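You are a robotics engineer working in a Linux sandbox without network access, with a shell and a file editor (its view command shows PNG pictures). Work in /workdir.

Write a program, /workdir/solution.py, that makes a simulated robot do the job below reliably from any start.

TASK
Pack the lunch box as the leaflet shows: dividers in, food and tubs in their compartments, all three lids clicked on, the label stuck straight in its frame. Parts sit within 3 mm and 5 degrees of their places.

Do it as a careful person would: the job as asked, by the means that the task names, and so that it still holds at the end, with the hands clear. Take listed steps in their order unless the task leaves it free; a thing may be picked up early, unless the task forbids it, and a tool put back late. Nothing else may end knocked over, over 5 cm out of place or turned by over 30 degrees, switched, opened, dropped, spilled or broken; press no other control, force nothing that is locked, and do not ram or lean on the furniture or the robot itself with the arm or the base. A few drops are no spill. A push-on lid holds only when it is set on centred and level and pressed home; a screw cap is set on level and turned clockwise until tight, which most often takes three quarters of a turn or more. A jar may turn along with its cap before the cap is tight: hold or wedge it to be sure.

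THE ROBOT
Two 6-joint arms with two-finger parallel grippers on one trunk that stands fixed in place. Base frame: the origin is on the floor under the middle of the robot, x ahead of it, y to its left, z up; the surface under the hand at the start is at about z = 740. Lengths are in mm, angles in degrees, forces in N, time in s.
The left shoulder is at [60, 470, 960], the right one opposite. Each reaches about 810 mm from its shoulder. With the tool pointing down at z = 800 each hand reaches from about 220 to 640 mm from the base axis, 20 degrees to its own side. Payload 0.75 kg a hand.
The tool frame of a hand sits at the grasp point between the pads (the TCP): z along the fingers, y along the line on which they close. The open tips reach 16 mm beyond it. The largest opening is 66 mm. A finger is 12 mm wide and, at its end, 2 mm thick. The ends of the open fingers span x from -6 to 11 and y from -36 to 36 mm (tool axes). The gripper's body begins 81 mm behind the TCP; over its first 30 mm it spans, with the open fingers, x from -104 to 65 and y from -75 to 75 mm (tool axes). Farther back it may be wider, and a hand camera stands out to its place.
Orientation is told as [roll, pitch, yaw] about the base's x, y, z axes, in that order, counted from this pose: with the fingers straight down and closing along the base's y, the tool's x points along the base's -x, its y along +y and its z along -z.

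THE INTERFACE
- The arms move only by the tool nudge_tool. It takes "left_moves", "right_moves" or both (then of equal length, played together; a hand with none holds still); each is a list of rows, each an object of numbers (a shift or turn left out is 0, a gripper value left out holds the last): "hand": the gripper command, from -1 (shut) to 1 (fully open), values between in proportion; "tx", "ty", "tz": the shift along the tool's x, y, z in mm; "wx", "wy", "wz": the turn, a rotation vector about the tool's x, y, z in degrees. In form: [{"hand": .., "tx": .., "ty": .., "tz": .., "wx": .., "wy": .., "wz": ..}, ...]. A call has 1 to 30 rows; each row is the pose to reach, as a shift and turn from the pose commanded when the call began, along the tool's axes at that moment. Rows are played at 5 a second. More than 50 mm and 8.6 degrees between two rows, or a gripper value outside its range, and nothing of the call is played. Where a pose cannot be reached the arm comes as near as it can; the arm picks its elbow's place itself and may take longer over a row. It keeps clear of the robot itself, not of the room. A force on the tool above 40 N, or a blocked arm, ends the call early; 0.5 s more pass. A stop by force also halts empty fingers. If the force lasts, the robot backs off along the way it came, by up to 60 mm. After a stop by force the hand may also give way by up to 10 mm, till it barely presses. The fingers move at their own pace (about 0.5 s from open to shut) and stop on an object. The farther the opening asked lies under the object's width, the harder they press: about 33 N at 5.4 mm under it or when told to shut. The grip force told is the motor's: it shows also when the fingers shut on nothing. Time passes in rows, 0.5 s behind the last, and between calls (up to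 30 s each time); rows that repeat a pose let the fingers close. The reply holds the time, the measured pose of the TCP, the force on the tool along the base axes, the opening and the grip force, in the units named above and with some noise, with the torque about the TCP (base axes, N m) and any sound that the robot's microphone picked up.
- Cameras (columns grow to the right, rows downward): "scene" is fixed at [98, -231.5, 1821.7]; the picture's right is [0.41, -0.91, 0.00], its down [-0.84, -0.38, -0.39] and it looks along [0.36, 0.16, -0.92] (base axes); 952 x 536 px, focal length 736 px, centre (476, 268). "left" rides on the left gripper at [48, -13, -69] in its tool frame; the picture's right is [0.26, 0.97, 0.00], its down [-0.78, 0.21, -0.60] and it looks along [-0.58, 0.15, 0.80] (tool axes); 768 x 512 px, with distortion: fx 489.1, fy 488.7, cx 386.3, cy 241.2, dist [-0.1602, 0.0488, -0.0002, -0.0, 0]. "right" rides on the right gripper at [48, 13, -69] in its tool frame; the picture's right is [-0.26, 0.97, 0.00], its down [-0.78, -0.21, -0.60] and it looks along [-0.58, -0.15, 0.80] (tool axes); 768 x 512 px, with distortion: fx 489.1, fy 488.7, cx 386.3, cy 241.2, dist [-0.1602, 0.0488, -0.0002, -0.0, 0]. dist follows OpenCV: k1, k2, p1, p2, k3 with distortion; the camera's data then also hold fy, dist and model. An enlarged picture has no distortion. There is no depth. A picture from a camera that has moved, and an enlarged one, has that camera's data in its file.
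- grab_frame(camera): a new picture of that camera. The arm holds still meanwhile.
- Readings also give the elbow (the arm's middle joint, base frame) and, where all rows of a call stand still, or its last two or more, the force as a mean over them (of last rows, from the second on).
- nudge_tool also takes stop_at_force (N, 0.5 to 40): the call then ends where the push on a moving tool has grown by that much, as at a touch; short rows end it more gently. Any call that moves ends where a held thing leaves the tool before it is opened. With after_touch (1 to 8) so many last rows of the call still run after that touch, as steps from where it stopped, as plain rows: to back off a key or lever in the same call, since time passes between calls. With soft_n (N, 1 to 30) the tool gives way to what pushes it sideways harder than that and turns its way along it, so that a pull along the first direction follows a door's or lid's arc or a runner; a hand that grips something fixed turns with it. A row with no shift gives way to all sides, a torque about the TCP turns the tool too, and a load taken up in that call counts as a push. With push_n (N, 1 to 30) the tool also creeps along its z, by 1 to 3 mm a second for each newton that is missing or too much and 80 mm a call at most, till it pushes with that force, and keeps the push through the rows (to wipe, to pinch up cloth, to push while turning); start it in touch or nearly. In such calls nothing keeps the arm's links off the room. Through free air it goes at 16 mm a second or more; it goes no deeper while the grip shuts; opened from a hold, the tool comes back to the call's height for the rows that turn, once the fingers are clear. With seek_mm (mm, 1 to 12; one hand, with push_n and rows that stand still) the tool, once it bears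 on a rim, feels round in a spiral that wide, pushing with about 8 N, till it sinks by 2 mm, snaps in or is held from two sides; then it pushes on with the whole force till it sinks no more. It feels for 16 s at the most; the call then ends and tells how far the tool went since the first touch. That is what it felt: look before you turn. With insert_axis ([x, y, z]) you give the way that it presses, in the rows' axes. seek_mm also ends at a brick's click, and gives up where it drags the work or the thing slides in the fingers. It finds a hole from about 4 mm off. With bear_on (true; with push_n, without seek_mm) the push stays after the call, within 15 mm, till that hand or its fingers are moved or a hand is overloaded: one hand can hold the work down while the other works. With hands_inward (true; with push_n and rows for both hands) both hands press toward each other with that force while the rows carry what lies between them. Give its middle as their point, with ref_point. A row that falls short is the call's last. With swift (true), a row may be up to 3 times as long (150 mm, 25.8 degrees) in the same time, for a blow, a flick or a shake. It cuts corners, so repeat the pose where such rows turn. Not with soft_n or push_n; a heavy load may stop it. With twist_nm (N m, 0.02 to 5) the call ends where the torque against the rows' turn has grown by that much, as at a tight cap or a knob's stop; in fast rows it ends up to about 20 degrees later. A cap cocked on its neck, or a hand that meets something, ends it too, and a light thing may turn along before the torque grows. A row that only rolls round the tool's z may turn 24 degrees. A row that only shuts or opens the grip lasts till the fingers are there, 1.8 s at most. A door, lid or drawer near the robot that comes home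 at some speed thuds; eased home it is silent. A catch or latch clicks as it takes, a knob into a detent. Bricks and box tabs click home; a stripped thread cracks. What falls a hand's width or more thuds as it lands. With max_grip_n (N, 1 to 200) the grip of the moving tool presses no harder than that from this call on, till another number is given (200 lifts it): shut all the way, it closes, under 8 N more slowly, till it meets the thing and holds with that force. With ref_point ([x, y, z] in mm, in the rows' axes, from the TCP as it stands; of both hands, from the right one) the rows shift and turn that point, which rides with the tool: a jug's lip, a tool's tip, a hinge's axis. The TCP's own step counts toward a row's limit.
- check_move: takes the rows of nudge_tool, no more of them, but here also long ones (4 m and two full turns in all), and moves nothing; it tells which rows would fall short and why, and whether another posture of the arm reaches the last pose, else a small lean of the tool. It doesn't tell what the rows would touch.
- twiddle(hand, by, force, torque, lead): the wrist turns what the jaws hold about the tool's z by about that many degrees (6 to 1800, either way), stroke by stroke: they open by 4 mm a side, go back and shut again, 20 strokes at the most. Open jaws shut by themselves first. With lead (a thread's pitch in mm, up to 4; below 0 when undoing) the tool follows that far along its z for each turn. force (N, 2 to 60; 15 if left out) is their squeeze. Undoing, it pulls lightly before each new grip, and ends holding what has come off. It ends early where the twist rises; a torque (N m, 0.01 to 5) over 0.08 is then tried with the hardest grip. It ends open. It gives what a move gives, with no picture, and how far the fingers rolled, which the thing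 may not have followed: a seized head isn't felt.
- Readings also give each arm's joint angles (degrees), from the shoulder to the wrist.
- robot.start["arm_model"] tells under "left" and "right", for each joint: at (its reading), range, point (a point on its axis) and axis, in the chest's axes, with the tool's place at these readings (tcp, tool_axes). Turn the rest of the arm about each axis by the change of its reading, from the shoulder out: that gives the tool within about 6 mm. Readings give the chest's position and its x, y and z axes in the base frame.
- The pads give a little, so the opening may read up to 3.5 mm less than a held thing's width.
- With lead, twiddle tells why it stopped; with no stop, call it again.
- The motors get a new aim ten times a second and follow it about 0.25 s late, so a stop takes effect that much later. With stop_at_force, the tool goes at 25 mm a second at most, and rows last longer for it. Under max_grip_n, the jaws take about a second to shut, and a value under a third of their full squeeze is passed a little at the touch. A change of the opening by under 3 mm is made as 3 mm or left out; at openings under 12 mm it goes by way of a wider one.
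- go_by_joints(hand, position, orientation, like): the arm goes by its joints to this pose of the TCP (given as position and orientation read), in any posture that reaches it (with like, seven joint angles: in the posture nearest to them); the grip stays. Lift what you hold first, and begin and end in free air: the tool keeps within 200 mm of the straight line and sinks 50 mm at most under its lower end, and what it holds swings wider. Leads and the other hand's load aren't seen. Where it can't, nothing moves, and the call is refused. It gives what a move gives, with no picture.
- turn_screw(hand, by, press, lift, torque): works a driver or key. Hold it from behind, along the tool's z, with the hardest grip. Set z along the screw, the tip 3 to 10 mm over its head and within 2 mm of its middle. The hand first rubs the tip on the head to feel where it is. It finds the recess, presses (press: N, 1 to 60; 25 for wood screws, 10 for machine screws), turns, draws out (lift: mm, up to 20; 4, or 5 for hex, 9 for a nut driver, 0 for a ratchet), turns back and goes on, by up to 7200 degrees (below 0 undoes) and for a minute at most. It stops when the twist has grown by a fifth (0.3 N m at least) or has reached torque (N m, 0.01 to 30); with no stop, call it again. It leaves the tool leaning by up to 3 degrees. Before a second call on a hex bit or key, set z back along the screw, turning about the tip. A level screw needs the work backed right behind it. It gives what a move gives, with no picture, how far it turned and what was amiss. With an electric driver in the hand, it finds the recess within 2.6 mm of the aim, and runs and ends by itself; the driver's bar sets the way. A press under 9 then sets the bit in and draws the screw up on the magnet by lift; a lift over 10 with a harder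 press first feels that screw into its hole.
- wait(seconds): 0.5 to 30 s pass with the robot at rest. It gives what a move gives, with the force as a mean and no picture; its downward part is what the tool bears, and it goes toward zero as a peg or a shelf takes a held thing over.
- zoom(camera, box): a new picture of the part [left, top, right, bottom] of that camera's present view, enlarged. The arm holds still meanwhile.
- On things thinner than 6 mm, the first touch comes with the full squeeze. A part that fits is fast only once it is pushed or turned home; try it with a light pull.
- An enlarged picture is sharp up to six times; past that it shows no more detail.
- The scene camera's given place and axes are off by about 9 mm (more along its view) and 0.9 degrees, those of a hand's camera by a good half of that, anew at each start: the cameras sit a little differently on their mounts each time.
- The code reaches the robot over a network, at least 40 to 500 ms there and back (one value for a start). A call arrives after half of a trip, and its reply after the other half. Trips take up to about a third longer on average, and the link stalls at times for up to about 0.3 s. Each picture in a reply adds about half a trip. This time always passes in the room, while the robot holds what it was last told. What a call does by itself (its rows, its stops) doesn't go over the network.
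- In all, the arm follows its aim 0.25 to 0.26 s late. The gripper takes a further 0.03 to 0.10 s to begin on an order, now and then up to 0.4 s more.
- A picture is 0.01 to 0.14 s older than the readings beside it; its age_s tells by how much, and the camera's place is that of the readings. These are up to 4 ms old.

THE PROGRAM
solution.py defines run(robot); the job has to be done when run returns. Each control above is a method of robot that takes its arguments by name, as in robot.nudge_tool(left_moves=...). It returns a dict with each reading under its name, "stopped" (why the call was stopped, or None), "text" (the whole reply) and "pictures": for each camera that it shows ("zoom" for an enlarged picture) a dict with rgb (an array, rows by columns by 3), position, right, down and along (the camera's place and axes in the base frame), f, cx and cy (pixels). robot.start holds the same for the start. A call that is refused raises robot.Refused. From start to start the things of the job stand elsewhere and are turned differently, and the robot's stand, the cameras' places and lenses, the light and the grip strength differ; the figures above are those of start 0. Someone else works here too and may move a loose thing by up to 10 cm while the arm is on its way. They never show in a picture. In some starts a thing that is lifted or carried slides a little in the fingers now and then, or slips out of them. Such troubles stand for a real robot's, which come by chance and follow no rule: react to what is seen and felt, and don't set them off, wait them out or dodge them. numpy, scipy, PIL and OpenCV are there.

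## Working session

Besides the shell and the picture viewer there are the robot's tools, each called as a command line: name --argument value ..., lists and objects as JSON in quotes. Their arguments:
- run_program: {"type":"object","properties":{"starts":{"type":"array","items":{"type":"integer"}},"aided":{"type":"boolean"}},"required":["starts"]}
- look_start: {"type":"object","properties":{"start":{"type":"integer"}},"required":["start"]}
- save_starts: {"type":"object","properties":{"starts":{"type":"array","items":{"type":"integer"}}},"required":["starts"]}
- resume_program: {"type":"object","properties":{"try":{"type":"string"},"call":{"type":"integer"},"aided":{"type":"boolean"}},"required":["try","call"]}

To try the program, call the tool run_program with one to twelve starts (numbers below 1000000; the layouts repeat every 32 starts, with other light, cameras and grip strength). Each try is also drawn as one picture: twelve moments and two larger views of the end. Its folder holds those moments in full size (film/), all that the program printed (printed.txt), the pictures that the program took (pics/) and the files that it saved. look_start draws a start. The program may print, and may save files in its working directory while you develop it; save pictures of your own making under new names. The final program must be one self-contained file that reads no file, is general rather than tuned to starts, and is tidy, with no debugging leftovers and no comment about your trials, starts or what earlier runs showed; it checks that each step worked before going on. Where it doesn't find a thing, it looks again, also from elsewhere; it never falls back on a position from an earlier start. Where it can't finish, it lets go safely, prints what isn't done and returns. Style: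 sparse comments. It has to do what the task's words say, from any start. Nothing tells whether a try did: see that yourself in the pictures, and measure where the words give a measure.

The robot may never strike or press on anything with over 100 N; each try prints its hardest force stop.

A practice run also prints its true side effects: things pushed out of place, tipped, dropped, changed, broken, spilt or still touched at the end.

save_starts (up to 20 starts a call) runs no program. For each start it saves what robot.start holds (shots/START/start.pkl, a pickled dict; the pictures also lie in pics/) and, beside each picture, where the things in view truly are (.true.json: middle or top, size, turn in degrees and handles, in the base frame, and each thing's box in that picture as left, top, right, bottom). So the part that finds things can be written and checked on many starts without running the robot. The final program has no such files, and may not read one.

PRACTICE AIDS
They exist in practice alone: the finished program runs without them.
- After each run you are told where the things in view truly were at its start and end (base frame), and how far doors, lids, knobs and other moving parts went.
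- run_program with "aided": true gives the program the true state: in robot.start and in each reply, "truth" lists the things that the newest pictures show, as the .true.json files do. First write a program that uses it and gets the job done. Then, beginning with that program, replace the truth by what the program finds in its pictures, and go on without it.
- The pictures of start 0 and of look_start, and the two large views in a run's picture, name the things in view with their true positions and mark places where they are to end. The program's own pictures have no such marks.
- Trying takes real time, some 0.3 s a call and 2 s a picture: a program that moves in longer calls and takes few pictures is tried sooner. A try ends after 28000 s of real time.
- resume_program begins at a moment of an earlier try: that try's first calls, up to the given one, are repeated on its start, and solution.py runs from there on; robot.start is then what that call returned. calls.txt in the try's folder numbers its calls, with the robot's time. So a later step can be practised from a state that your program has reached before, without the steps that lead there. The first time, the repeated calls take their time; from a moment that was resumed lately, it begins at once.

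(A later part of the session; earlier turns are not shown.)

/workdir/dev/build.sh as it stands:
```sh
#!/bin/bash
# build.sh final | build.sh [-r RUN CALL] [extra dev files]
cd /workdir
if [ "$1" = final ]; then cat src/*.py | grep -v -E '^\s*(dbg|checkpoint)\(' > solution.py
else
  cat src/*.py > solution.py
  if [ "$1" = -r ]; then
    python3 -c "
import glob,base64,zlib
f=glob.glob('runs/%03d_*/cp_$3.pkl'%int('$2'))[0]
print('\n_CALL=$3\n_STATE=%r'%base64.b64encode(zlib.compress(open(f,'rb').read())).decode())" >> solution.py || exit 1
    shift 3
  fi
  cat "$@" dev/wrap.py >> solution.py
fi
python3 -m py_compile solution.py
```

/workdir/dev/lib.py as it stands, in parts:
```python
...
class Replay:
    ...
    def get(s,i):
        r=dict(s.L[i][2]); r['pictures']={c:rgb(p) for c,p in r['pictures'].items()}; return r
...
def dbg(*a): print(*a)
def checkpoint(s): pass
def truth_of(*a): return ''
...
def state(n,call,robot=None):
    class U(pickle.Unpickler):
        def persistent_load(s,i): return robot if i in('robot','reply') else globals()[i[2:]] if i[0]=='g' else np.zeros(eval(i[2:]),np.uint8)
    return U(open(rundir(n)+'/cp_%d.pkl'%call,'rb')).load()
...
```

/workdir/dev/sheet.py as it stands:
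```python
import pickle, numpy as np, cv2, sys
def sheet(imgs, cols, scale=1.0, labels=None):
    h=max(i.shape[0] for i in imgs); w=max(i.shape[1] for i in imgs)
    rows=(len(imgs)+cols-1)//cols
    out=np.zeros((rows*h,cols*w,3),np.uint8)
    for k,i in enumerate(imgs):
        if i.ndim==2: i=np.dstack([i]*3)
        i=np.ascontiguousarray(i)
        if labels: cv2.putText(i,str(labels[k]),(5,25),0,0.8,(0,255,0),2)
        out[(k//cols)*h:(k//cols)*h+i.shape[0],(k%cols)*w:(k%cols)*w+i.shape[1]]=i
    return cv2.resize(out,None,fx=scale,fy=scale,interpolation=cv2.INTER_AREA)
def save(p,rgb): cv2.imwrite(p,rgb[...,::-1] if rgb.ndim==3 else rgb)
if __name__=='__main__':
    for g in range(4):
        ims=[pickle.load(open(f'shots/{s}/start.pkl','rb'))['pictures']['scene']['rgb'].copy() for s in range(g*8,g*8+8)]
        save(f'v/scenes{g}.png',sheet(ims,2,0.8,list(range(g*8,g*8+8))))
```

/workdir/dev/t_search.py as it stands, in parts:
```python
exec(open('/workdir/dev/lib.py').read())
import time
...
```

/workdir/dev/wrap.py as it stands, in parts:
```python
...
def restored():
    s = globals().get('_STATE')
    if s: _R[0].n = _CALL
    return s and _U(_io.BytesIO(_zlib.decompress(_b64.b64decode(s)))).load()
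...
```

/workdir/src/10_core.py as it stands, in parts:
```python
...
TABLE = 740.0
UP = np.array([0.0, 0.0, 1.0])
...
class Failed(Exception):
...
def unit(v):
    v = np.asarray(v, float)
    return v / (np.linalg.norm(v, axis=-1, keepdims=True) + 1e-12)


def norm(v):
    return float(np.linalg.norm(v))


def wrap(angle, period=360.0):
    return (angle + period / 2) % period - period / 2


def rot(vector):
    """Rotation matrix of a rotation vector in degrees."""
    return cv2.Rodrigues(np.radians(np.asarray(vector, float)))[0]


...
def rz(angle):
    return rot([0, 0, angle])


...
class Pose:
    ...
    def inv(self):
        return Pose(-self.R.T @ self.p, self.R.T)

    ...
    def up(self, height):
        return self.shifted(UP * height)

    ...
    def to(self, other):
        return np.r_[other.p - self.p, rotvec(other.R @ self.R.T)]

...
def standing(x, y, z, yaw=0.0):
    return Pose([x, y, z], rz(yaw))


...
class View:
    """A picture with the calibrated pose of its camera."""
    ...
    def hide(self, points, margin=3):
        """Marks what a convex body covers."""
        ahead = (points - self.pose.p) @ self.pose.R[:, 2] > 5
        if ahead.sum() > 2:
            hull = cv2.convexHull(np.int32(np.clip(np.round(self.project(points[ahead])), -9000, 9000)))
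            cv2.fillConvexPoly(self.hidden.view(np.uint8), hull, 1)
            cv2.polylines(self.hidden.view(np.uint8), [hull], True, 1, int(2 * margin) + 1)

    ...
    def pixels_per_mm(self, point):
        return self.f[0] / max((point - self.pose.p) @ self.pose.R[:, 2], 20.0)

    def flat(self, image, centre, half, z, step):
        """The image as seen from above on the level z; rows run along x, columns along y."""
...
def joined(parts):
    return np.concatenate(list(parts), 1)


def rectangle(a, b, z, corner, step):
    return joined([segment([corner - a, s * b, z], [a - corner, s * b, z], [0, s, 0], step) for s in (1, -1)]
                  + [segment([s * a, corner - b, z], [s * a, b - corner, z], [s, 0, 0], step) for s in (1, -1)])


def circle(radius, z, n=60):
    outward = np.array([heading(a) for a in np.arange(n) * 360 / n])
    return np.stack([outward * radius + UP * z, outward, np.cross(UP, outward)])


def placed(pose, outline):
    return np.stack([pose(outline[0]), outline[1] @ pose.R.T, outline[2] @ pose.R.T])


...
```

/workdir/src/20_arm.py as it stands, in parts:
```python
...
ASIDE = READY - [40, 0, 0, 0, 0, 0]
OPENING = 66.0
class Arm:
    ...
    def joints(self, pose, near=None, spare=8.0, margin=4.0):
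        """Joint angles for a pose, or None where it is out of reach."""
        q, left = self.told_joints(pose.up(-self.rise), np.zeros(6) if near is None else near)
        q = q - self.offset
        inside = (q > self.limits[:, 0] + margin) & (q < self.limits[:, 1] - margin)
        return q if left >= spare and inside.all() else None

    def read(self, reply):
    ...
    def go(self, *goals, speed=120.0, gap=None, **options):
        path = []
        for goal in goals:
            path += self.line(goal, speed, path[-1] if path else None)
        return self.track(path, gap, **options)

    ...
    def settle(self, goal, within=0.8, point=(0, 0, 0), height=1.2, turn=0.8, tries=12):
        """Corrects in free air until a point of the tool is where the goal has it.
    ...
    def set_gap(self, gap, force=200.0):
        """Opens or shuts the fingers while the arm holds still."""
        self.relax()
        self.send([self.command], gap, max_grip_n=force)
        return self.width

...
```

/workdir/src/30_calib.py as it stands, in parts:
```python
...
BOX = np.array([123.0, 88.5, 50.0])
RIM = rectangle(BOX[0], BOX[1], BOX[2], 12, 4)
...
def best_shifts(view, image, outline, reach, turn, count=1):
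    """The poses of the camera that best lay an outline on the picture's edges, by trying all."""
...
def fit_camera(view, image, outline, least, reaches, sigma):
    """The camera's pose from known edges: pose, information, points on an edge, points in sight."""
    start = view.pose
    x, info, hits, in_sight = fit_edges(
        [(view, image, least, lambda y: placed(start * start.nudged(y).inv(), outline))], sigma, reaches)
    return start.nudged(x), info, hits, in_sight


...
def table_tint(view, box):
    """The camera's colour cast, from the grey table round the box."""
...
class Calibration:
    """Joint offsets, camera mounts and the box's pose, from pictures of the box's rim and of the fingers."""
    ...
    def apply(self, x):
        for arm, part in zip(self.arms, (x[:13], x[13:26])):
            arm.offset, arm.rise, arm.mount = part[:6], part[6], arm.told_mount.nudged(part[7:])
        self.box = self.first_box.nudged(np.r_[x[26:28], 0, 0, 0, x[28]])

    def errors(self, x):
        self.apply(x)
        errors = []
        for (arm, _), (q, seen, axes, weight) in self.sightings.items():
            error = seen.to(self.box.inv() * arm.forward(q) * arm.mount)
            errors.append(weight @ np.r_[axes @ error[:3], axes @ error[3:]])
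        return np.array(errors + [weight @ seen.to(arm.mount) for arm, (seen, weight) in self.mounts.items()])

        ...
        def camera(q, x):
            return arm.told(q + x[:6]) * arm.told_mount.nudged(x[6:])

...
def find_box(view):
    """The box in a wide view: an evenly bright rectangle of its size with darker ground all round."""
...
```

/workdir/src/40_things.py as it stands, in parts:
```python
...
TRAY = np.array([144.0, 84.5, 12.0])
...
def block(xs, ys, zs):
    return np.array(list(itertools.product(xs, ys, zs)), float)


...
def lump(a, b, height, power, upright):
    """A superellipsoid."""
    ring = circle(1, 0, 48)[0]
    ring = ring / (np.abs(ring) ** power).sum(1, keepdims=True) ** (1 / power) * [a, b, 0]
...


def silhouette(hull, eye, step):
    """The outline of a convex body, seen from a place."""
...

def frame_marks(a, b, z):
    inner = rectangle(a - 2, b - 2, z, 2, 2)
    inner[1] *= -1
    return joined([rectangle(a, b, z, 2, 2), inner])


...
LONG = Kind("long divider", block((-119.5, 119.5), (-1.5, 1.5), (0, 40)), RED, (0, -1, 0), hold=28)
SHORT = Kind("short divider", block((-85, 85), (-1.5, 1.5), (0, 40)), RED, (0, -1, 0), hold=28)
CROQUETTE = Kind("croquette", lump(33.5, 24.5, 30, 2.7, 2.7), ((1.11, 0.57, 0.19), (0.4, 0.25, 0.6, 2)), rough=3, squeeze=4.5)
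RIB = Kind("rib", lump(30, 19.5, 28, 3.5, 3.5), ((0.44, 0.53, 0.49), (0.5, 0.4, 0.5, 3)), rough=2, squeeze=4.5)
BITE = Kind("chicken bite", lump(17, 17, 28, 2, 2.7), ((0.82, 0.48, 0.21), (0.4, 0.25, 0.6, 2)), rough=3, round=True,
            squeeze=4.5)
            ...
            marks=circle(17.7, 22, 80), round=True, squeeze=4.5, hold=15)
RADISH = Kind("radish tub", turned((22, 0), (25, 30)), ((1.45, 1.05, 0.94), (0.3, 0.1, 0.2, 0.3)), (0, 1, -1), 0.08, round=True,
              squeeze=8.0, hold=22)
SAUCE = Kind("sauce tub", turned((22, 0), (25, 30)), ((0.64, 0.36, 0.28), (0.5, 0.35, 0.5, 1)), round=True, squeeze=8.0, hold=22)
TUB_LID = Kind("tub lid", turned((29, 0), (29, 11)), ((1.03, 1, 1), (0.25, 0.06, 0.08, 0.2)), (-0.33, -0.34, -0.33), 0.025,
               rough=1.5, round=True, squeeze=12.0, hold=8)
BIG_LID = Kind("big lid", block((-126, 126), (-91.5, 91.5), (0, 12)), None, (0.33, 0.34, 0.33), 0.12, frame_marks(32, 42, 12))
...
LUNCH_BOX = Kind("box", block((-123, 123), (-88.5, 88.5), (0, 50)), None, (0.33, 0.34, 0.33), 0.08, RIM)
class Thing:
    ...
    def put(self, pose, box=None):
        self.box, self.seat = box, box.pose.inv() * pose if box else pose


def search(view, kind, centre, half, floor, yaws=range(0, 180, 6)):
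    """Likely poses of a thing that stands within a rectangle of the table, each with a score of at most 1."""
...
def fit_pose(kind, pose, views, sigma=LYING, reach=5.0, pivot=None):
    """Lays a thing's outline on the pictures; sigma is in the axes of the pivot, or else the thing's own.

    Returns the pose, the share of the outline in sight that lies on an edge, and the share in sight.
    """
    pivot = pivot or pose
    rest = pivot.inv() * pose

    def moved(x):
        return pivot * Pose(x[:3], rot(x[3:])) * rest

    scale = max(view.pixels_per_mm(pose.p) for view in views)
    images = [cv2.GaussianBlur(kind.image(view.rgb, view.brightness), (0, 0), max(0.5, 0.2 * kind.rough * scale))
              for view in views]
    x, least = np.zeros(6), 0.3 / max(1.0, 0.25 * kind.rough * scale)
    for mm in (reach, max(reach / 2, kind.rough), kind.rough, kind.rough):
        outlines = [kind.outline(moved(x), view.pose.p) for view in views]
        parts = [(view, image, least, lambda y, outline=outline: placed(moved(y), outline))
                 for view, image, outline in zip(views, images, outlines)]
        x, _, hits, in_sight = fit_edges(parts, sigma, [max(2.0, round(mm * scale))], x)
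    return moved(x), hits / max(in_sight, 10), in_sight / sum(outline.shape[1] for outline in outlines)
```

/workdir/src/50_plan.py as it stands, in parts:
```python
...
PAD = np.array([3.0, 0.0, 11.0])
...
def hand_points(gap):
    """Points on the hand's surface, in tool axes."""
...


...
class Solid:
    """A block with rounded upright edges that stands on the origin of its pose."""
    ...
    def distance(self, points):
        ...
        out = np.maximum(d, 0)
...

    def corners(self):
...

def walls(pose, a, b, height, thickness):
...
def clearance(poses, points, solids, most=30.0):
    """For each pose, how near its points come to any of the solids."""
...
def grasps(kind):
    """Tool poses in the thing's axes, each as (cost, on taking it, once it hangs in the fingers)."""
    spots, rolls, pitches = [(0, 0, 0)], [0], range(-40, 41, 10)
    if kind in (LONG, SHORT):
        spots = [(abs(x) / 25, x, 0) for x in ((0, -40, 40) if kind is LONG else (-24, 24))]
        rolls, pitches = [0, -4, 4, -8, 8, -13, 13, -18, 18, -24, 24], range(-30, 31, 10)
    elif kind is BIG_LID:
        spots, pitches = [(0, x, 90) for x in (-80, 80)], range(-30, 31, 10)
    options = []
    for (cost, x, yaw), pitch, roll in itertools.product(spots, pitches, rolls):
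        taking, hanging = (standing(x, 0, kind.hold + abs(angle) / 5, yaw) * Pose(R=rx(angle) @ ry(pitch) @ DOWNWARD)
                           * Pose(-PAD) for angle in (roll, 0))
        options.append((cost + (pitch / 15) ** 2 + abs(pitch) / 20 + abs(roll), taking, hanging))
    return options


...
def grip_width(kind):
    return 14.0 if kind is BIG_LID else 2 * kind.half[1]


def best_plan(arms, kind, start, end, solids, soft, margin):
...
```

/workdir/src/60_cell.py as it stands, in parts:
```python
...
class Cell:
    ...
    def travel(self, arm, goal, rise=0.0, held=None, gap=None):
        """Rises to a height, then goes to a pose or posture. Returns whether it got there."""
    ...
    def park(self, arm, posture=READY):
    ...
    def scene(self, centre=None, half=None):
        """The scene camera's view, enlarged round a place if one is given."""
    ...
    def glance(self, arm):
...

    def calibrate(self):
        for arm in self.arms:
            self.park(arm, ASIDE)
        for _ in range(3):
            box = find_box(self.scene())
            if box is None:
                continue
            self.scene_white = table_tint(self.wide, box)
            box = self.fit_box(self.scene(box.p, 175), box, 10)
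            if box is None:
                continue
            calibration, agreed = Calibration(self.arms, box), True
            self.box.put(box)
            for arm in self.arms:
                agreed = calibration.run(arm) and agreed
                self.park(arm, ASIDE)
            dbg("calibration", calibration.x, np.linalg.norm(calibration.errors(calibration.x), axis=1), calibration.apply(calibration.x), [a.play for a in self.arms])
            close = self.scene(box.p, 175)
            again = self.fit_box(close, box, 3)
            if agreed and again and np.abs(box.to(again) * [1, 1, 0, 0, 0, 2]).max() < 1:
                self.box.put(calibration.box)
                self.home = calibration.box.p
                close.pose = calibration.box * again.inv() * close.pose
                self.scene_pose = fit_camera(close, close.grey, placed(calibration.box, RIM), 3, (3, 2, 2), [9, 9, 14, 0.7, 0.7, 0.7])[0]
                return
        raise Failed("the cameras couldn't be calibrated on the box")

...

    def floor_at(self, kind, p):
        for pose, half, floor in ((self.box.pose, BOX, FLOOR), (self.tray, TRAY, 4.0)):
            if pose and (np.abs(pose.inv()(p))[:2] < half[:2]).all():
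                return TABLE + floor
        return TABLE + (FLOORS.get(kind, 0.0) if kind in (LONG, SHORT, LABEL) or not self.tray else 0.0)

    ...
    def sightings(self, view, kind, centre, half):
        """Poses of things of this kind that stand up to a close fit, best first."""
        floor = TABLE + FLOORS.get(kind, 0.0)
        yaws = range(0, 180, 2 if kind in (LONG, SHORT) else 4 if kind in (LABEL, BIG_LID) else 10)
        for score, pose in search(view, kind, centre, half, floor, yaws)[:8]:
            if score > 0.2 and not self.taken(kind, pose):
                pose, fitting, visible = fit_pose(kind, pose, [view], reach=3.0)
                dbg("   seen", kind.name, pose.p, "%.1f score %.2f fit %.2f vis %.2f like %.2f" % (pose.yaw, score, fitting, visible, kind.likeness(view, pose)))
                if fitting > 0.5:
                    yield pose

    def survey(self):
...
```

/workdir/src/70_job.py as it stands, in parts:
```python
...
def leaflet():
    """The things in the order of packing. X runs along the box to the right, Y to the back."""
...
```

View /workdir/v/a.png

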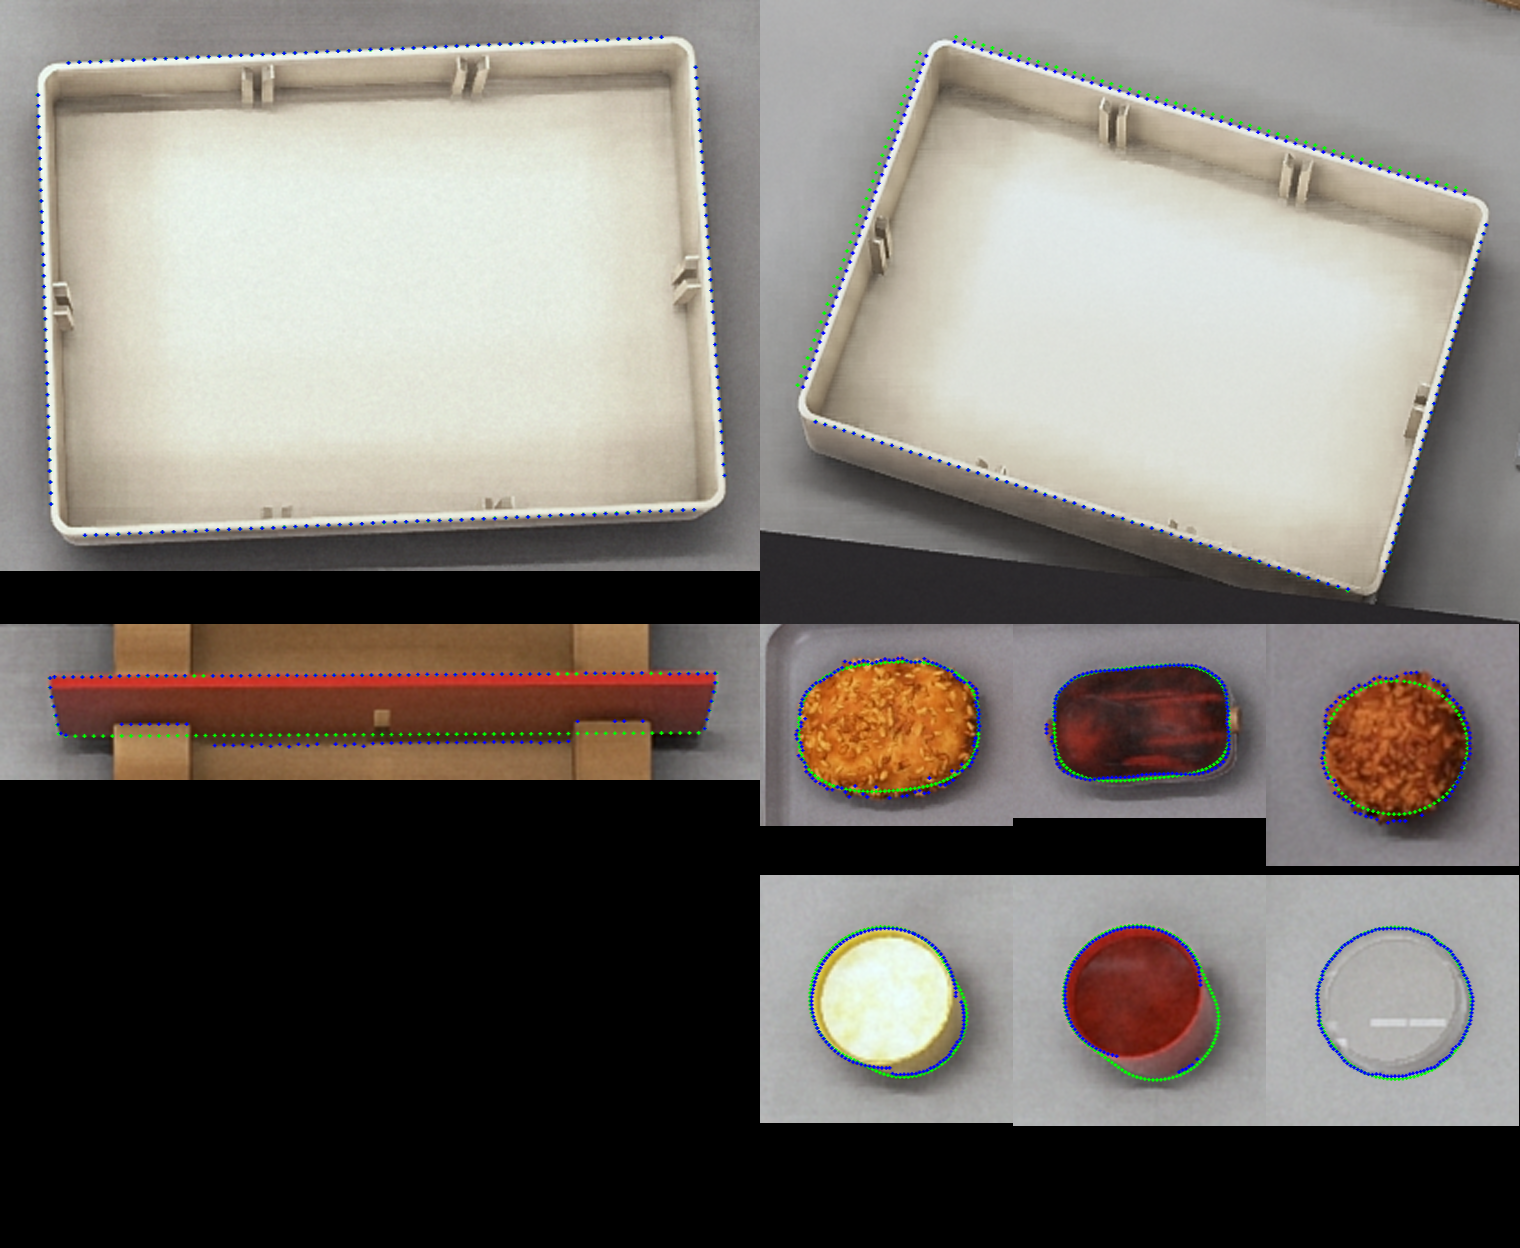

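```bash
cd /workdir; python3 - <<'E'
p='/workdir/src/40_things.py'; s=open(p).read()
s=s.replace("""def frame_marks(""","""class Divider(Kind):
    \"\"\"Known by its bright top face and its ends.\"\"\"

    def __init__(self, name, length):
        a = length / 2
        super().__init__(name, block((-a, a), (-1.5, 1.5), (0, 40)), ((0.6, 0.39, 0.23), (0.6, 0.35, 0.6, 9)), (1, -1, 0),
                         0.1, rectangle(a, 1.5, 40, 0.7, 2.5), hold=28)

    def outline(self, pose, eye):
        sides = silhouette(self.hull, pose.inv()(eye), 1.5)
        return joined([self.marks, sides[:, (np.abs(sides[0, :, 0]) > self.half[0] - 0.01) & (sides[0, :, 2] > 5)]])


def frame_marks(""")
i=s.index("RED = "); j=s.index("CROQUETTE = ")
s=s[:i]+'''LONG = Divider("long divider", 239)
SHORT = Divider("short divider", 170)
'''+s[j:]
s=s.replace("lump(33.5, 24.5, 30, 2.7, 2.7)","lump(34, 25, 30, 2.8, 2.7)").replace("lump(17, 17, 28, 2, 2.7)","lump(17.7, 17.7, 28, 2, 2.7)")
s=s.replace("(0, 1, -1), 0.08, round=True","(0, 1, -1), 0.08, circle(24.8, 30, 100), round=True")
s=s.replace("(0.5, 0.35, 0.5, 1)), round=True","(0.5, 0.35, 0.5, 1)), (1, -0.5, -0.5), 0.1, circle(24.8, 30, 100), round=True")
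s=s.replace("""        return pivot * Pose(x[:3], rot(x[3:])) * rest
""","""        return pivot * Pose(x[:3], rot(x[3:6])) * rest

    def grown(outline, x):
        return placed(moved(x), np.stack([outline[0] + x[6] * outline[1], outline[1], outline[2]]))
""")
s=s.replace("x, least = np.zeros(6), 0.3","sigma = np.r_[sigma[:3], np.multiply(sigma[3:], 0.001 if kind.round else 1), 0.1 * kind.rough]\n    x, least = np.zeros(7), 0.3")
s=s.replace("lambda y, outline=outline: placed(moved(y), outline))","lambda y, outline=outline: grown(outline, y))")
s=s.replace("    return moved(x), hits /","    dbg('      fit', kind.name, x, hits, in_sight) if globals().get('VERBOSE') else 0\n    return moved(x), hits /")
open(p,'w').write(s)
p='/workdir/src/60_cell.py'; s=open(p).read()
i=s.index("    def calibrate(self):"); j=s.index("    def floor_at(")
s=s[:i]+'''    def scene_on_box(self, box):
        """Where the scene camera is if the box stands as given, or None."""
        close = self.scene(box.p, 160)
        rim, sigma = placed(box, RIM), [9, 9, 16, 0.5, 0.5, 0.7]
        close.pose = best_shifts(close, close.grey, rim, 48, 3.0)[0]
        pose, _, hits, in_sight = fit_camera(close, close.grey, rim, 2, (12, 6, 3, 2, 2), sigma)
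        dbg("   scene", self.scene_pose.to(pose), hits, in_sight)
        return pose if hits > 0.7 * max(in_sight, 100) else None

    def calibrate(self):
        for arm in self.arms:
            self.park(arm, ASIDE)
        for _ in range(4):
            box = find_box(self.scene())
            before = box and self.scene_on_box(box)
            if not before:
                continue
            self.scene_white = table_tint(self.wide, box)
            self.box.put(box)
            calibration, agreed = Calibration(self.arms, box), True
            for arm in self.arms:
                agreed = calibration.run(arm) and agreed
                self.park(arm, ASIDE)
            dbg("calibration", calibration.x, np.linalg.norm(calibration.errors(calibration.x), axis=1), calibration.apply(calibration.x), [a.play for a in self.arms])
            after = self.scene_on_box(box)
            rim = box(RIM[0])
            if agreed and after and np.abs((before.inv()(rim) - after.inv()(rim))[:, :2]).max() < 1.5:
                self.box.put(calibration.box)
                self.home = calibration.box.p
                self.scene_pose = calibration.box * box.inv() * after
                return
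        raise Failed("the cameras couldn't be calibrated on the box")

    def track_box(self):
        """A close view of the box; finds it anew if it has been moved."""
        for _ in range(3):
            view = self.scene(self.box.pose.p, 105 + 35 * np.abs(self.box.pose.R[:2, 0]))
            pose, fitting, visible = fit_pose(LUNCH_BOX, self.box.pose, [view], reach=6.0)
            dbg("   box", self.box.pose.to(pose)[[0, 1, 5]], "%.2f %.2f" % (fitting, visible), truth_of("cream lunch"))
            if fitting > 0.65 and visible > 0.25:
                self.box.put(pose)
                return view
            found = search(self.scene(self.box.pose.p, 260), LUNCH_BOX, self.box.pose.p, np.array([130.0, 130.0]), TABLE,
                           self.box.pose.yaw + np.arange(-45, 46, 3))
            if found:
                self.box.put(found[0][1])
        raise Failed("the box isn't in sight")

'''+s[j:]
s=s.replace("if fitting > 0.5:","if fitting > 0.35:")
open(p,'w').write(s)
E
cat >> src/70_job.py <<'E'


class Mishap(Exception):
    """A step went wrong in a way that a new look and a new try may mend."""


CARRY = TABLE + 66
SLIDING = np.array([3.0, 0.7, 2.0, 0.5, 3.0, 2.0])


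class Job(Cell):
    def lookout(self, arm, tool, thing, gap):
        """A pose close above a grasp from which the hand's camera sees the thing."""
        points, solids = hand_points(gap), self.solids()
        for height in range(int(thing.kind.height - thing.kind.hold) + 22, 130, 6):
            for pose in (tool * Pose([14, 0, height / tool.R[2, 2]]), tool * Pose([0, 0, height / tool.R[2, 2]])):
                if clearance([pose], points, solids)[0] > 11 and arm.joints(pose, None, 2, 2) is not None:
                    return pose
        return tool.up(CARRY - TABLE)

    def spot(self, arm, thing):
        """Corrects a standing thing's pose by the hand's camera."""
        view, kind = self.glance(arm), thing.kind
        if thing.box:
            self.hide_others(view, thing)
        pose, fitting, visible = fit_pose(kind, thing.pose, [view], reach=9.0)
        likeness = kind.likeness(view, pose)
        dbg("   spot", thing.pose.to(pose)[[0, 1, 5]], "fit %.2f vis %.2f like %.2f" % (fitting, visible, likeness), pose.p, truth_of("", pose.p))
        if fitting < 0.35 or visible < 0.15 or likeness < 0.05:
            raise Mishap("the %s isn't where it was" % kind.name)
        thing.put(pose, thing.box)

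    def hide_others(self, view, thing):
        for solid in walls(self.box.pose, *BOX, 3):
            if (view.pose.p - solid.pose.p) @ unit((solid.pose.p - self.box.pose.p) * [1, 1, 0]) > 0:
                view.hide(solid.corners(), 2)
        for other in self.things:
            if other.box and other is not thing:
                view.hide(other.pose(other.kind.hull), 1.2 * view.pixels_per_mm(other.pose.p))

    def take(self, thing, plan):
        """Returns the thing's pose in tool axes."""
        arm, kind = plan.arm, thing.kind
        turn = thing.pose.inv() * plan.start
        self.travel(arm, self.lookout(arm, plan.start * plan.taking, thing, plan.gap), TABLE + 80, gap=plan.gap)
        self.spot(arm, thing)
        tool = thing.pose * turn * plan.taking
        above = tool.up(max(kind.height - kind.hold + 12, min(arm.pose.p[2] - tool.p[2], 45)))
        arm.go(above, speed=70)
        if plan.gap - grip_width(kind) < 12:
            arm.settle(above, 1.0, PAD, 2.5, 1.5)
        self.lower(arm, tool, 40)
        arm.settle(tool, 1.3, PAD, 1.3, 1.0)
        width = arm.set_gap(0, kind.squeeze)
        dbg("   grip", tool.to(arm.pose), "width %.1f force %.1f" % (width, arm.reply[arm.side + "_finger_force"]))
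        if not -3.5 - 1.5 * kind.rough < width - grip_width(kind) < 2 + 1.5 * kind.rough or width < 0.8:
            arm.set_gap(plan.gap)
            raise Mishap("the fingers missed the %s" % kind.name)
        held, ideal = arm.pose.inv() * thing.pose * turn, plan.hanging.inv()
        ideal.p[[0, 2]] += (held(plan.taking(PAD)) - ideal(plan.taking(PAD)))[[0, 2]]
        return ideal

    def lower(self, arm, goal, step):
        """Goes down in steps, so that whatever is in the way is only touched lightly."""
        while True:
            drop = arm.pose.p[2] - goal.p[2]
            stage = goal.up(0 if drop < step + 2 else drop - drop / np.ceil(drop / step))
            done = arm.go(stage, speed=45)
            dbg("      lower", stage.to(arm.pose), arm.force)
            if not done or arm.pose.p[2] - stage.p[2] > 4.5:
                raise Mishap("the %s hand met something on its way down" % arm.side)
            if stage.p[2] - goal.p[2] < 0.01:
                return

    def in_hand(self, arm, thing, held, views):
        pose, fitting, visible = fit_pose(thing.kind, arm.pose * held, views, SLIDING, 7.0, arm.pose * Pose(PAD))
        dbg("   in hand", held.to(arm.pose.inv() * pose), "fit %.2f vis %.2f" % (fitting, visible), pose.p, "%.1f %.1f" % (pose.yaw, pose.tilt), truth_of("", pose.p))
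        return arm.pose.inv() * pose if fitting > 0.35 and visible > 0.15 else held

    def tool_for(self, kind, goal, held, plan):
        """The tool's pose that brings the held thing to its goal; round and soft things aren't set level anew."""
        tool = goal * held.inv()
        if kind.round or kind.rough > 1:
            R = (goal * plan.hanging).R
            R = R if kind.round else rz(goal.yaw - Pose(R=R @ held.R).yaw) @ R
            middle = UP * kind.height / 2
            tool = Pose(goal(middle) - R @ held(middle), R)
        return tool

    def carry(self, thing, plan, held, boxed):
        """Brings a gripped thing to just above its goal. Returns the tool's pose there at the end, and held."""
        arm, kind = plan.arm, thing.kind
        seat = self.box.pose.inv() * plan.end
        rise = arm.pose.p[2] + CARRY - thing.pose.p[2]
        thing.put(None)
        for _ in range(3):
            goal = self.box.pose * seat if boxed else plan.end
            hover = self.tool_for(kind, goal, held, plan).up(CARRY - 4 - goal.p[2] if boxed else 25)
            if not self.travel(arm, hover, rise, (thing, held)) or arm.width < grip_width(kind) / 2 - 1:
                raise Mishap("the %s slipped out of the fingers" % kind.name)
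            views = [self.track_box()] if boxed else []
            if not boxed or norm((self.box.pose * seat).p - goal.p) < 12:
                break
            rise = 0
        views = (views if kind in (LONG, SHORT, BIG_LID) else []) + [self.glance(arm)]
        held = self.in_hand(arm, thing, held, views)
        return self.box.pose * seat if boxed else plan.end, held

    def set_down(self, thing, plan, goal, held, boxed):
        arm, kind = plan.arm, thing.kind
        tool = self.tool_for(kind, goal, held, plan)
        middle = held(UP * kind.height / 2)
        if boxed:
            entry = tool.up(TABLE + BOX[2] + 3 - goal.p[2])
            arm.go(entry, speed=50)
            arm.settle(entry, 1.2, middle, 2.0, 0.5 if kind in (LONG, SHORT) else 1.2)
        if kind in (LONG, SHORT):
            self.lower(arm, tool, 12)
            arm.go(tool.up(-4), speed=20, free=False)
        else:
            self.lower(arm, tool.up(1.5), 16 if boxed else 30)
            arm.settle(tool.up(1.5), 0.7 if boxed else 2.5, middle, 1.2, 1.2)
        dbg("   release", tool.to(arm.pose), arm.force)
        arm.set_gap(min(OPENING, arm.width + 8))
        thing.put(goal, self.box if boxed else None)

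    def relay(self, thing, goal):
        """A plan to a free spot of the table from which the goal can be reached."""
        kind = thing.kind
        view = self.scene((380, 0), (170, 220))
        top, seen, grid = view.flat(view.rgb, (380, 0), (170, 220), TABLE, 2.0)
        level = top.mean(2)
        plain = seen & (np.ptp(top, axis=2) < 0.14 * level) & (np.abs(np.log(level / cv2.medianBlur(level, 5))) < 0.05)
        plain &= np.abs(np.log(level / view.brightness)) < 0.3
        room = 2.0 * cv2.distanceTransform(cv2.medianBlur(plain.view(np.uint8), 3), cv2.DIST_L2, 5)
        for solid in self.solids(thing) + ([Solid(self.tray, *TRAY)] if self.tray else []):
            room = np.minimum(room, solid.distance(grid + 3 * UP))
        reach = np.max([np.linalg.norm((grid - arm.shoulder)[..., :2], axis=-1) for arm in self.arms], 0)
        badness = np.maximum(reach - 560, 0) + 3 * np.maximum(kind.half[0] + 30 - room, 0) + 1e4 * (room < kind.half[1] + 7)
        best, solids = None, self.solids(thing)
        for _ in range(4):
            index = np.unravel_index(badness.argmin(), badness.shape)
            if badness[index] > 1e4 or best and best[0] < 8:
                break
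            for yaw in (0,) if kind.round else (0, 45, 90, 135):
                spot = standing(*grid[index], yaw)
                if Solid(spot, *kind.half, 10, kind.corner).distance(grid[room < 1] + UP).min(initial=9) < 6:
                    continue
                second = best_plan(self.arms, kind, spot, goal, solids, self.leaflet, 7)
                first = second and best_plan(self.arms, kind, thing.pose, spot, solids, self.leaflet, 7)
                if first and (not best or first.cost + second.cost < best[0]):
                    best = (first.cost + second.cost, first)
            badness[np.linalg.norm(grid - grid[index], axis=-1) < 30] = 2e4
        return best

    def move(self, thing):
        """One pick and place toward the thing's place."""
        goal = self.box.pose * thing.place
        plan = best_plan(self.arms, thing.kind, thing.pose, goal, self.solids(thing), self.leaflet, 3.5 if thing.box else 7)
        boxed = True
        if (not plan or plan.cost > 12) and thing.kind not in (LONG, SHORT, BIG_LID):
            relay = self.relay(thing, goal)
            if relay and (not plan or relay[0] + 6 < plan.cost):
                plan, boxed = relay[1], False
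        if not plan:
            raise Failed("the %s can't be brought to its place" % thing.kind.name)
        dbg(thing.kind.name, plan.arm.side, "boxed" if boxed else "relay", "cost %.1f lean %.0f" % (plan.cost, 180 - plan.taking.tilt), plan.end.p, plan.arm.joints(plan.start * plan.taking), plan.arm.joints(plan.end * plan.hanging))
        held = self.take(thing, plan)
        self.set_down(thing, plan, *self.carry(thing, plan, held, boxed), boxed)
        self.park(plan.arm)
        return boxed

    def inspect(self):
        """Measures where the things in the box lie."""
        view = self.track_box()
        blocked = view.hidden.copy()
        for thing in self.things:
            if thing.box:
                view.hidden = blocked.copy()
                if thing.kind not in (LONG, SHORT):
                    self.hide_others(view, thing)
                pose, fitting, visible = fit_pose(thing.kind, thing.pose, [view], reach=5.0)
                thing.put(pose, self.box)
                dbg("   lies", thing.kind.name, thing.place.to(thing.seat)[[0, 1, 5]], "fit %.2f vis %.2f" % (fitting, visible), true_seat(thing))
E
cat >> dev/wrap.py <<'E'
def true_seat(thing):
    b = truth_of('cream lunch'); word = {'rice roll': 'roll', 'tub lid': 'round tub'}.get(thing.kind.name, thing.kind.name); t = truth_of(word, thing.pose.p)
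    if not b or not t: return ''
    box = standing(*b[0][0][:2], TABLE, b[0][1] + round(wrap(thing.box.pose.yaw - b[0][1]) / 180) * 180)
    box = Pose(box.p, thing.box.pose.R)
    return 'true', (box.inv()(t[0][0]) - thing.place.p - UP * thing.kind.height / 2).round(1), round(wrap(t[0][1] - box.yaw - thing.place.yaw, 180)), t[0][2]
E
cat > dev/x_pack.py <<'E'


def run(robot):
    c = restored(); c.__class__ = Job
    for a in c.arms: a.read(robot.start)
    c.things = leaflet(); c.fixtures = []; c.tray = None
    c.park(c.right, ASIDE); c.survey(); c.park(c.right)
    for t in c.things[:5]:
        checkpoint(c)
        while not c.move(t): pass
        c.inspect()
    checkpoint(c)
E
sed -i 's/self.box, self.seat = box, box.pose.inv() \* pose if box else pose/self.box, self.seat = box, box.pose.inv() * pose if box else pose/' src/40_things.py
cat > /tmp/a.py <<'E'
exec(open('/workdir/dev/lib.py').read())
import time
for run,cp,k0 in (('012_start2',65,59),('012_start25',66,60)):
    V=views(run); c=state(run,cp); c.__class__=Job; c.things=leaflet(); c.fixtures=[]; c.tray=None
    it=iter(range(k0,k0+5)); c.scene=lambda *a:V[next(it)]
    c.survey()
    for t in c.things[:12]:
        t0=time.time(); goal=c.box.pose*t.place
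        p=best_plan(c.arms,t.kind,t.pose,goal,c.solids(t),c.leaflet,7)
        print(t.kind.name, p and (p.arm.side,round(p.cost,1),round(180-p.taking.tilt),p.arm.joints(p.start*p.taking),p.arm.joints(p.end*p.hanging)),'%.1f s'%(time.time()-t0))
        if not p or p.cost>12:
            c.scene=lambda *a:V[k0-6] if 0 else V[[k for k in V][0]]
            v=V[[k for k in V][0]]; v.pose=c.scene_pose; v=View({'rgb':v.rgb,'f':v.f[0],'cx':v.centre[0],'cy':v.centre[1]},c.scene_pose,c.scene_white); c.scene=lambda *a:v
            t0=time.time(); r=c.relay(t,goal); print('    relay',r and (round(r[0],1),r[1].arm.side,round(r[1].cost,1),r[1].end.p),'%.1f s'%(time.time()-t0))
        t.put(goal,c.box)
E
python3 /tmp/a.py
```

```text
   seen long divider [ 566.69 -132.25  746.  ] 91.9 score 0.70 fit 0.96 vis 1.00 like 0.78
   seen short divider [ 531.77 -133.22  746.  ] 91.8 score 0.69 fit 1.00 vis 1.00 like 0.82
   seen short divider [ 496.83 -134.32  746.  ] 91.8 score 0.57 fit 1.00 vis 1.00 like 0.63
   seen croquette [322.4  276.08 744.  ] 95.7 score 0.74 fit 0.62 vis 1.00 like 0.81
   seen rib [333.52 179.19 744.  ] 96.7 score 0.67 fit 0.68 vis 1.00 like 0.80
   seen chicken bite [257.34 141.66 744.  ] 0.0 score 0.74 fit 0.80 vis 1.00 like 0.82
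   seen chicken bite [251.52 208.   744.  ] -0.0 score 0.72 fit 0.72 vis 1.00 like 0.74
   seen chicken bite [245.79 274.3  744.  ] -0.0 score 0.71 fit 0.70 vis 1.00 like 0.80
   seen rice roll [265.54  77.38 744.  ] 0.0 score 0.74 fit 1.00 vis 1.00 like 0.73
   seen rice roll [341.15  84.11 744.  ] 0.0 score 0.67 fit 1.00 vis 1.00 like 0.59
   seen tub lid [547.66 131.94 740.  ] 0.0 score 0.69 fit 0.99 vis 1.00 like 0.93
   seen tub lid [453.08  29.08 740.  ] -0.0 score 0.50 fit 0.95 vis 1.00 like 0.95
   seen sauce tub [589.05 236.75 740.  ] -0.0 score 0.82 fit 1.00 vis 1.00 like 0.88
   seen radish tub [485.5  236.04 740.  ] -0.0 score 0.58 fit 1.00 vis 1.00 like 0.97
   seen label [ 487.68 -383.99  815.5 ] 79.1 score 0.83 fit 1.00 vis 1.00 like 0.76
   seen big lid [ 322.14 -485.02  740.  ] 95.8 score 0.77 fit 1.00 vis 1.00 like 1.00
long divider ('right', np.float64(3.0), 10, array([ 26.58,  58.29,  48.23,  11.08,  71.16, -65.52]), array([ 35.51,  24.28, 115.88,  16.21,  37.11, -67.38])) 0.0 s
short divider ('right', np.float64(1.9), 0, array([ 32.92,  56.54,  51.18,   1.43,  74.03, -56.03]), array([ 50.12,  31.28, 101.6 ,   1.43,  48.88,  49.01])) 0.0 s
short divider ('right', np.float64(1.7), 0, array([ 38.92,  56.22,  51.82,   1.43,  73.72, -50.01]), array([ 37.47,  29.15, 105.71,   1.43,  46.89,  36.35])) 0.0 s
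croquette ('left', np.float64(32.7), 30, array([  20.26,   20.05,  138.78,   75.58,   27.33, -134.51]), array([ 55.49,  59.49,  54.33,  22.25,  41.9 , -43.81])) 0.0 s
    relay (np.float64(19.2), 'left', np.float64(0.1), array([354.,  -6., 740.])) 1.1 s
rib None 0.0 s
    relay (np.float64(3.5), 'left', np.float64(0.2), array([210., -26., 740.])) 0.2 s
chicken bite ('right', np.float64(23.4), 20, array([70.93, 60.67, 48.46,  2.86, 52.66, -1.88]), array([ 32.41,  26.68, 118.33,   2.46,  16.75,   0.35])) 0.1 s
    relay (np.float64(19.1), 'left', np.float64(0.0), array([354.,  -6., 740.])) 0.9 s
chicken bite None 0.1 s
    relay (np.float64(19.1), 'left', np.float64(0.0), array([236., -18., 740.])) 1.1 s
chicken bite None 0.1 s
    relay (np.float64(6.1), 'left', np.float64(0.0), array([210., -38., 740.])) 0.3 s
rice roll ('right', np.float64(9.9), 10, array([71.35, 57.53, 52.77, -7.89, 66.29, 62.92]), array([ 61.71,  31.5 , 105.4 , -12.35,  40.41,  71.08])) 0.2 s
rice roll ('right', np.float64(19.0), 20, array([ 67.38,  61.72,  46.13, -16.84,  62.88,  62.68]), array([ 61.19,  33.04, 104.81, -29.04,  36.88,  84.22])) 0.2 s
    relay (np.float64(4.2), 'left', np.float64(0.0), array([210., -36., 740.])) 0.3 s
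radish tub ('left', np.float64(35.5), 40, array([ 45.02,  49.72,  79.08, -41.67,  69.16, -53.45]), array([  72.56,   61.39,   53.86,  -22.68,   27.63, -146.83])) 0.1 s
    relay (np.float64(4.4), 'left', np.float64(0.0), array([210., -26., 740.])) 0.2 s
sauce tub None 0.1 s
    relay (np.float64(5.0), 'left', np.float64(0.6), array([210., -26., 740.])) 0.3 s
   seen long divider [ 608.85 -145.96  746.  ] 89.7 score 0.55 fit 0.94 vis 1.00 like 0.70
   seen short divider [ 573.96 -145.94  746.  ] 89.6 score 0.67 fit 0.95 vis 1.00 like 0.70
   seen short divider [ 538.86 -145.93  746.  ] 89.6 score 0.52 fit 0.94 vis 1.00 like 0.51
   seen croquette [348.75 321.76 744.  ] 93.1 score 0.75 fit 0.65 vis 1.00 like 0.91
   seen rib [356.07 225.86 744.  ] 96.5 score 0.69 fit 0.79 vis 1.00 like 0.88
   seen chicken bite [279.71 188.97 744.  ] 0.0 score 0.77 fit 0.70 vis 1.00 like 0.87
   seen chicken bite [271.48 322.96 744.  ] -0.0 score 0.77 fit 0.71 vis 1.00 like 0.93
   seen chicken bite [275.88 255.82 744.  ] -0.0 score 0.73 fit 0.77 vis 1.00 like 0.86
   seen rice roll [285.64 125.02 744.  ] -0.0 score 0.73 fit 1.00 vis 1.00 like 0.69
   seen rice roll [361.6  129.73 744.  ] 0.0 score 0.55 fit 1.00 vis 1.00 like 0.43
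   seen radish tub [517.39 169.19 740.  ] -0.0 score 0.48 fit 0.82 vis 1.00 like 0.97
   seen tub lid [532.09  24.03 740.  ] -0.0 score 0.54 fit 0.85 vis 1.00 like 0.96
   seen tub lid [559.18 141.19 740.  ] 0.0 score 0.21 fit 0.12 vis 1.00 like 0.69
   seen sauce tub [531.92 298.74 740.  ] -0.0 score 0.78 fit 1.00 vis 1.00 like 0.92
   seen tub lid [660.64 224.1  740.  ] 0.0 score 0.72 fit 0.82 vis 1.00 like 0.79
   seen label [ 495.63 -462.24  815.5 ] 124.1 score 0.68 fit 1.00 vis 1.00 like 0.58
   seen big lid [ 320.57 -455.18  740.  ] 91.7 score 0.67 fit 1.00 vis 1.00 like 1.00
long divider ('right', np.float64(9.5), 20, array([ 22.75,  59.92,  46.97,  16.71,  64.46, -72.7 ]), array([ 32.72,  26.04, 115.41,  30.93,  35.01, -86.64])) 0.1 s
short divider ('right', np.float64(4.1), 10, array([ 27.74,  59.21,  46.87,   7.06,  71.04, 117.31]), array([44.42, 44.25, 77.28,  4.48, 67.87, 39.14])) 0.0 s
short divider ('right', np.float64(1.8), 0, array([ 33.18,  56.24,  52.06,  -2.42,  73.18, -54.27]), array([ 43.21,  26.84, 110.43,  -2.42,  44.22,  41.14])) 0.0 s
croquette ('left', np.float64(32.1), 30, array([  7.8 ,  22.42, 134.53,  64.59,  34.6 ,  44.18]), array([ 52.63,  58.36,  57.  ,  25.53,  42.47, 132.34])) 0.0 s
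    relay (np.float64(19.5), 'left', np.float64(0.3), array([238.,  18., 740.])) 1.0 s
rib None 0.0 s
    relay (np.float64(3.6), 'left', np.float64(0.2), array([210., -30., 740.])) 0.2 s
chicken bite ('right', np.float64(35.6), 40, array([71.59, 61.64, 54.16,  4.22, 25.91, -6.3 ]), array([  17.66,   36.94,  107.88,   60.12,   46.56, -124.43])) 0.1 s
    relay (np.float64(19.1), 'left', np.float64(0.0), array([210.,  22., 740.])) 1.1 s
chicken bite None 0.1 s
    relay (np.float64(19.1), 'left', np.float64(0.0), array([210., -68., 740.])) 1.0 s
chicken bite None 0.1 s
    relay (np.float64(6.1), 'left', np.float64(0.0), array([210., -68., 740.])) 0.3 s
rice roll ('left', np.float64(21.6), 10, array([ 54.89,  27.44, 113.18,   7.99,  31.24, -25.08]), array([ 65.59,  60.69,  46.5 ,   5.01,  64.56, -20.98])) 0.2 s
    relay (np.float64(4.1), 'left', np.float64(0.0), array([210., -68., 740.])) 0.3 s
rice roll ('left', np.float64(21.3), 20, array([ 51.34,  29.88, 110.94, -18.96,  22.81,  39.65]), array([ 67.45,  59.44,  50.84, -14.92,  56.78,  49.87])) 0.2 s
    relay (np.float64(4.2), 'left', np.float64(0.0), array([210., -68., 740.])) 0.3 s
radish tub ('left', np.float64(34.8), 40, array([  19.79,   47.09,   83.52,   55.45,   49.4 , -106.99]), array([ 63.02,  61.62,  52.31,  29.48,  32.5 , -41.94])) 0.1 s
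    relay (np.float64(4.4), 'left', np.float64(0.0), array([210., -40., 740.])) 0.3 s
sauce tub None 0.1 s
    relay (np.float64(4.4), 'left', np.float64(0.1), array([210., -40., 740.])) 0.3 s
```

```bash
cd /workdir; python3 - <<'E'
p='/workdir/src/50_plan.py'; s=open(p).read()
s=s.replace("""    spots, rolls, pitches = [(0, 0, 0)], [0], range(-40, 41, 10)
    if kind in (LONG, SHORT):
        spots = [(abs(x) / 25, x, 0) for x in""","""    spots, rolls, pitches = [(0, 0, 0, 0), (1.5, 0, 3, 0), (4, 0, 5.5, 0)], [0], range(-40, 41, 10)
    if kind is TUB_LID:
        spots = spots[:1]
    elif kind in (LONG, SHORT):
        spots = [(abs(x) / 25, x, 0, 0) for x in""")
s=s.replace("[(0, x, 90) for x in (-80, 80)]","[(0, x, 0, 90) for x in (-80, 80)]")
s=s.replace("for (cost, x, yaw), pitch","for (cost, x, z, yaw), pitch").replace("kind.hold + abs(angle) / 5","kind.hold + z + abs(angle) / 5")
s=s.replace("    return 14.0 if kind is BIG_LID else 2 * kind.half[1]","    return 14.0 if kind is BIG_LID else 2 * kind.half[1] - 1.5 * (kind.rough - 1) * (kind.rough > 1.5)")
open(p,'w').write(s)
p='/workdir/src/70_job.py'; s=open(p).read()
s=s.replace("""        room = 2.0 * cv2""","""        plain[:3] = plain[-3:] = plain[:, :3] = plain[:, -3:] = False
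        room = 2.0 * cv2""")
s=s.replace("(380, 0), (170, 220)","(370, 0), (180, 220)")
s=s.replace("badness = np.maximum(reach - 560, 0) + 3","badness = np.abs(reach - 560) + 3")
s=s.replace("arm.set_gap(min(OPENING, arm.width + 8))","arm.set_gap(min(OPENING, arm.width + (6 if boxed else 12)))")
open(p,'w').write(s)
E
python3 /tmp/a.py | grep -v seen | cut -c1-70; dev/build.sh -r 12 65 dev/x_pack.py; ls runs/012_start2/*.pkl; tail -3 runs/012_start2/calls.txt
```

```text
long divider ('right', np.float64(3.0), 10, array([ 26.58,  58.29,  48
short divider ('right', np.float64(1.9), 0, array([ 32.92,  56.54,  51
short divider ('right', np.float64(1.7), 0, array([ 38.92,  56.22,  51
croquette ('left', np.float64(31.8), 30, array([  20.26,   20.05,  138
    relay (np.float64(9.8), 'left', np.float64(0.1), array([354.,  -6.
rib None 0.0 s
    relay (np.float64(1.8), 'left', np.float64(0.0), array([354.,  -6.
chicken bite ('right', np.float64(23.4), 20, array([ 69.17,  61.75,  4
    relay (np.float64(18.0), 'left', np.float64(0.0), array([354.,  -6
chicken bite None 0.2 s
    relay (np.float64(18.0), 'left', np.float64(0.0), array([354.,  -6
chicken bite None 0.2 s
    relay (np.float64(2.0), 'left', np.float64(0.0), array([354.,  -6.
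rice roll ('right', np.float64(6.1), 0, array([  68.77,   61.92,   42.
rice roll ('right', np.float64(14.2), 20, array([ 67.38,  61.42,  46.1
    relay (np.float64(4.0), 'left', np.float64(0.0), array([354.,  -6.
radish tub ('left', np.float64(33.8), 40, array([  13.18,   44.36,   8
    relay (np.float64(2.5), 'left', np.float64(0.0), array([354.,  -6.
sauce tub None 0.2 s
    relay (np.float64(3.2), 'left', np.float64(0.6), array([354.,  -6.
long divider ('right', np.float64(9.5), 20, array([ 22.75,  59.92,  46
short divider ('right', np.float64(4.1), 10, array([ 27.74,  59.21,  4
short divider ('right', np.float64(1.8), 0, array([ 33.18,  56.24,  52
croquette ('left', np.float64(31.2), 30, array([  7.8 ,  22.42, 134.53
    relay (np.float64(10.0), 'left', np.float64(0.3), array([318.,  26
rib None 0.0 s
    relay (np.float64(1.9), 'left', np.float64(0.1), array([318.,  26.
chicken bite ('right', np.float64(34.5), 40, array([71.59, 61.64, 54.1
    relay (np.float64(18.0), 'left', np.float64(0.0), array([256.,  28
chicken bite None 0.2 s
    relay (np.float64(18.0), 'left', np.float64(0.0), array([256.,  28
chicken bite None 0.3 s
    relay (np.float64(2.0), 'left', np.float64(0.0), array([320.,  26.
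rice roll ('right', np.float64(17.2), 20, array([ 67.61,  60.01,  49.2
    relay (np.float64(3.7), 'left', np.float64(0.0), array([320.,  26.
rice roll ('left', np.float64(21.3), 20, array([ 51.34,  29.88, 110.94
    relay (np.float64(3.7), 'left', np.float64(0.0), array([320.,  26.
radish tub ('left', np.float64(32.9), 40, array([  19.79,   46.71,   8
    relay (np.float64(2.5), 'left', np.float64(0.0), array([318.,  26.
sauce tub None 0.2 s
    relay (np.float64(2.5), 'left', np.float64(0.0), array([318.,  26.
runs/012_start2/cp_65.pkl
runs/012_start2/log.pkl
runs/012_start2/views.pkl
63 164.2 s zoom
64 171.8 s nudge_tool
65 175.0 s nudge_tool
```

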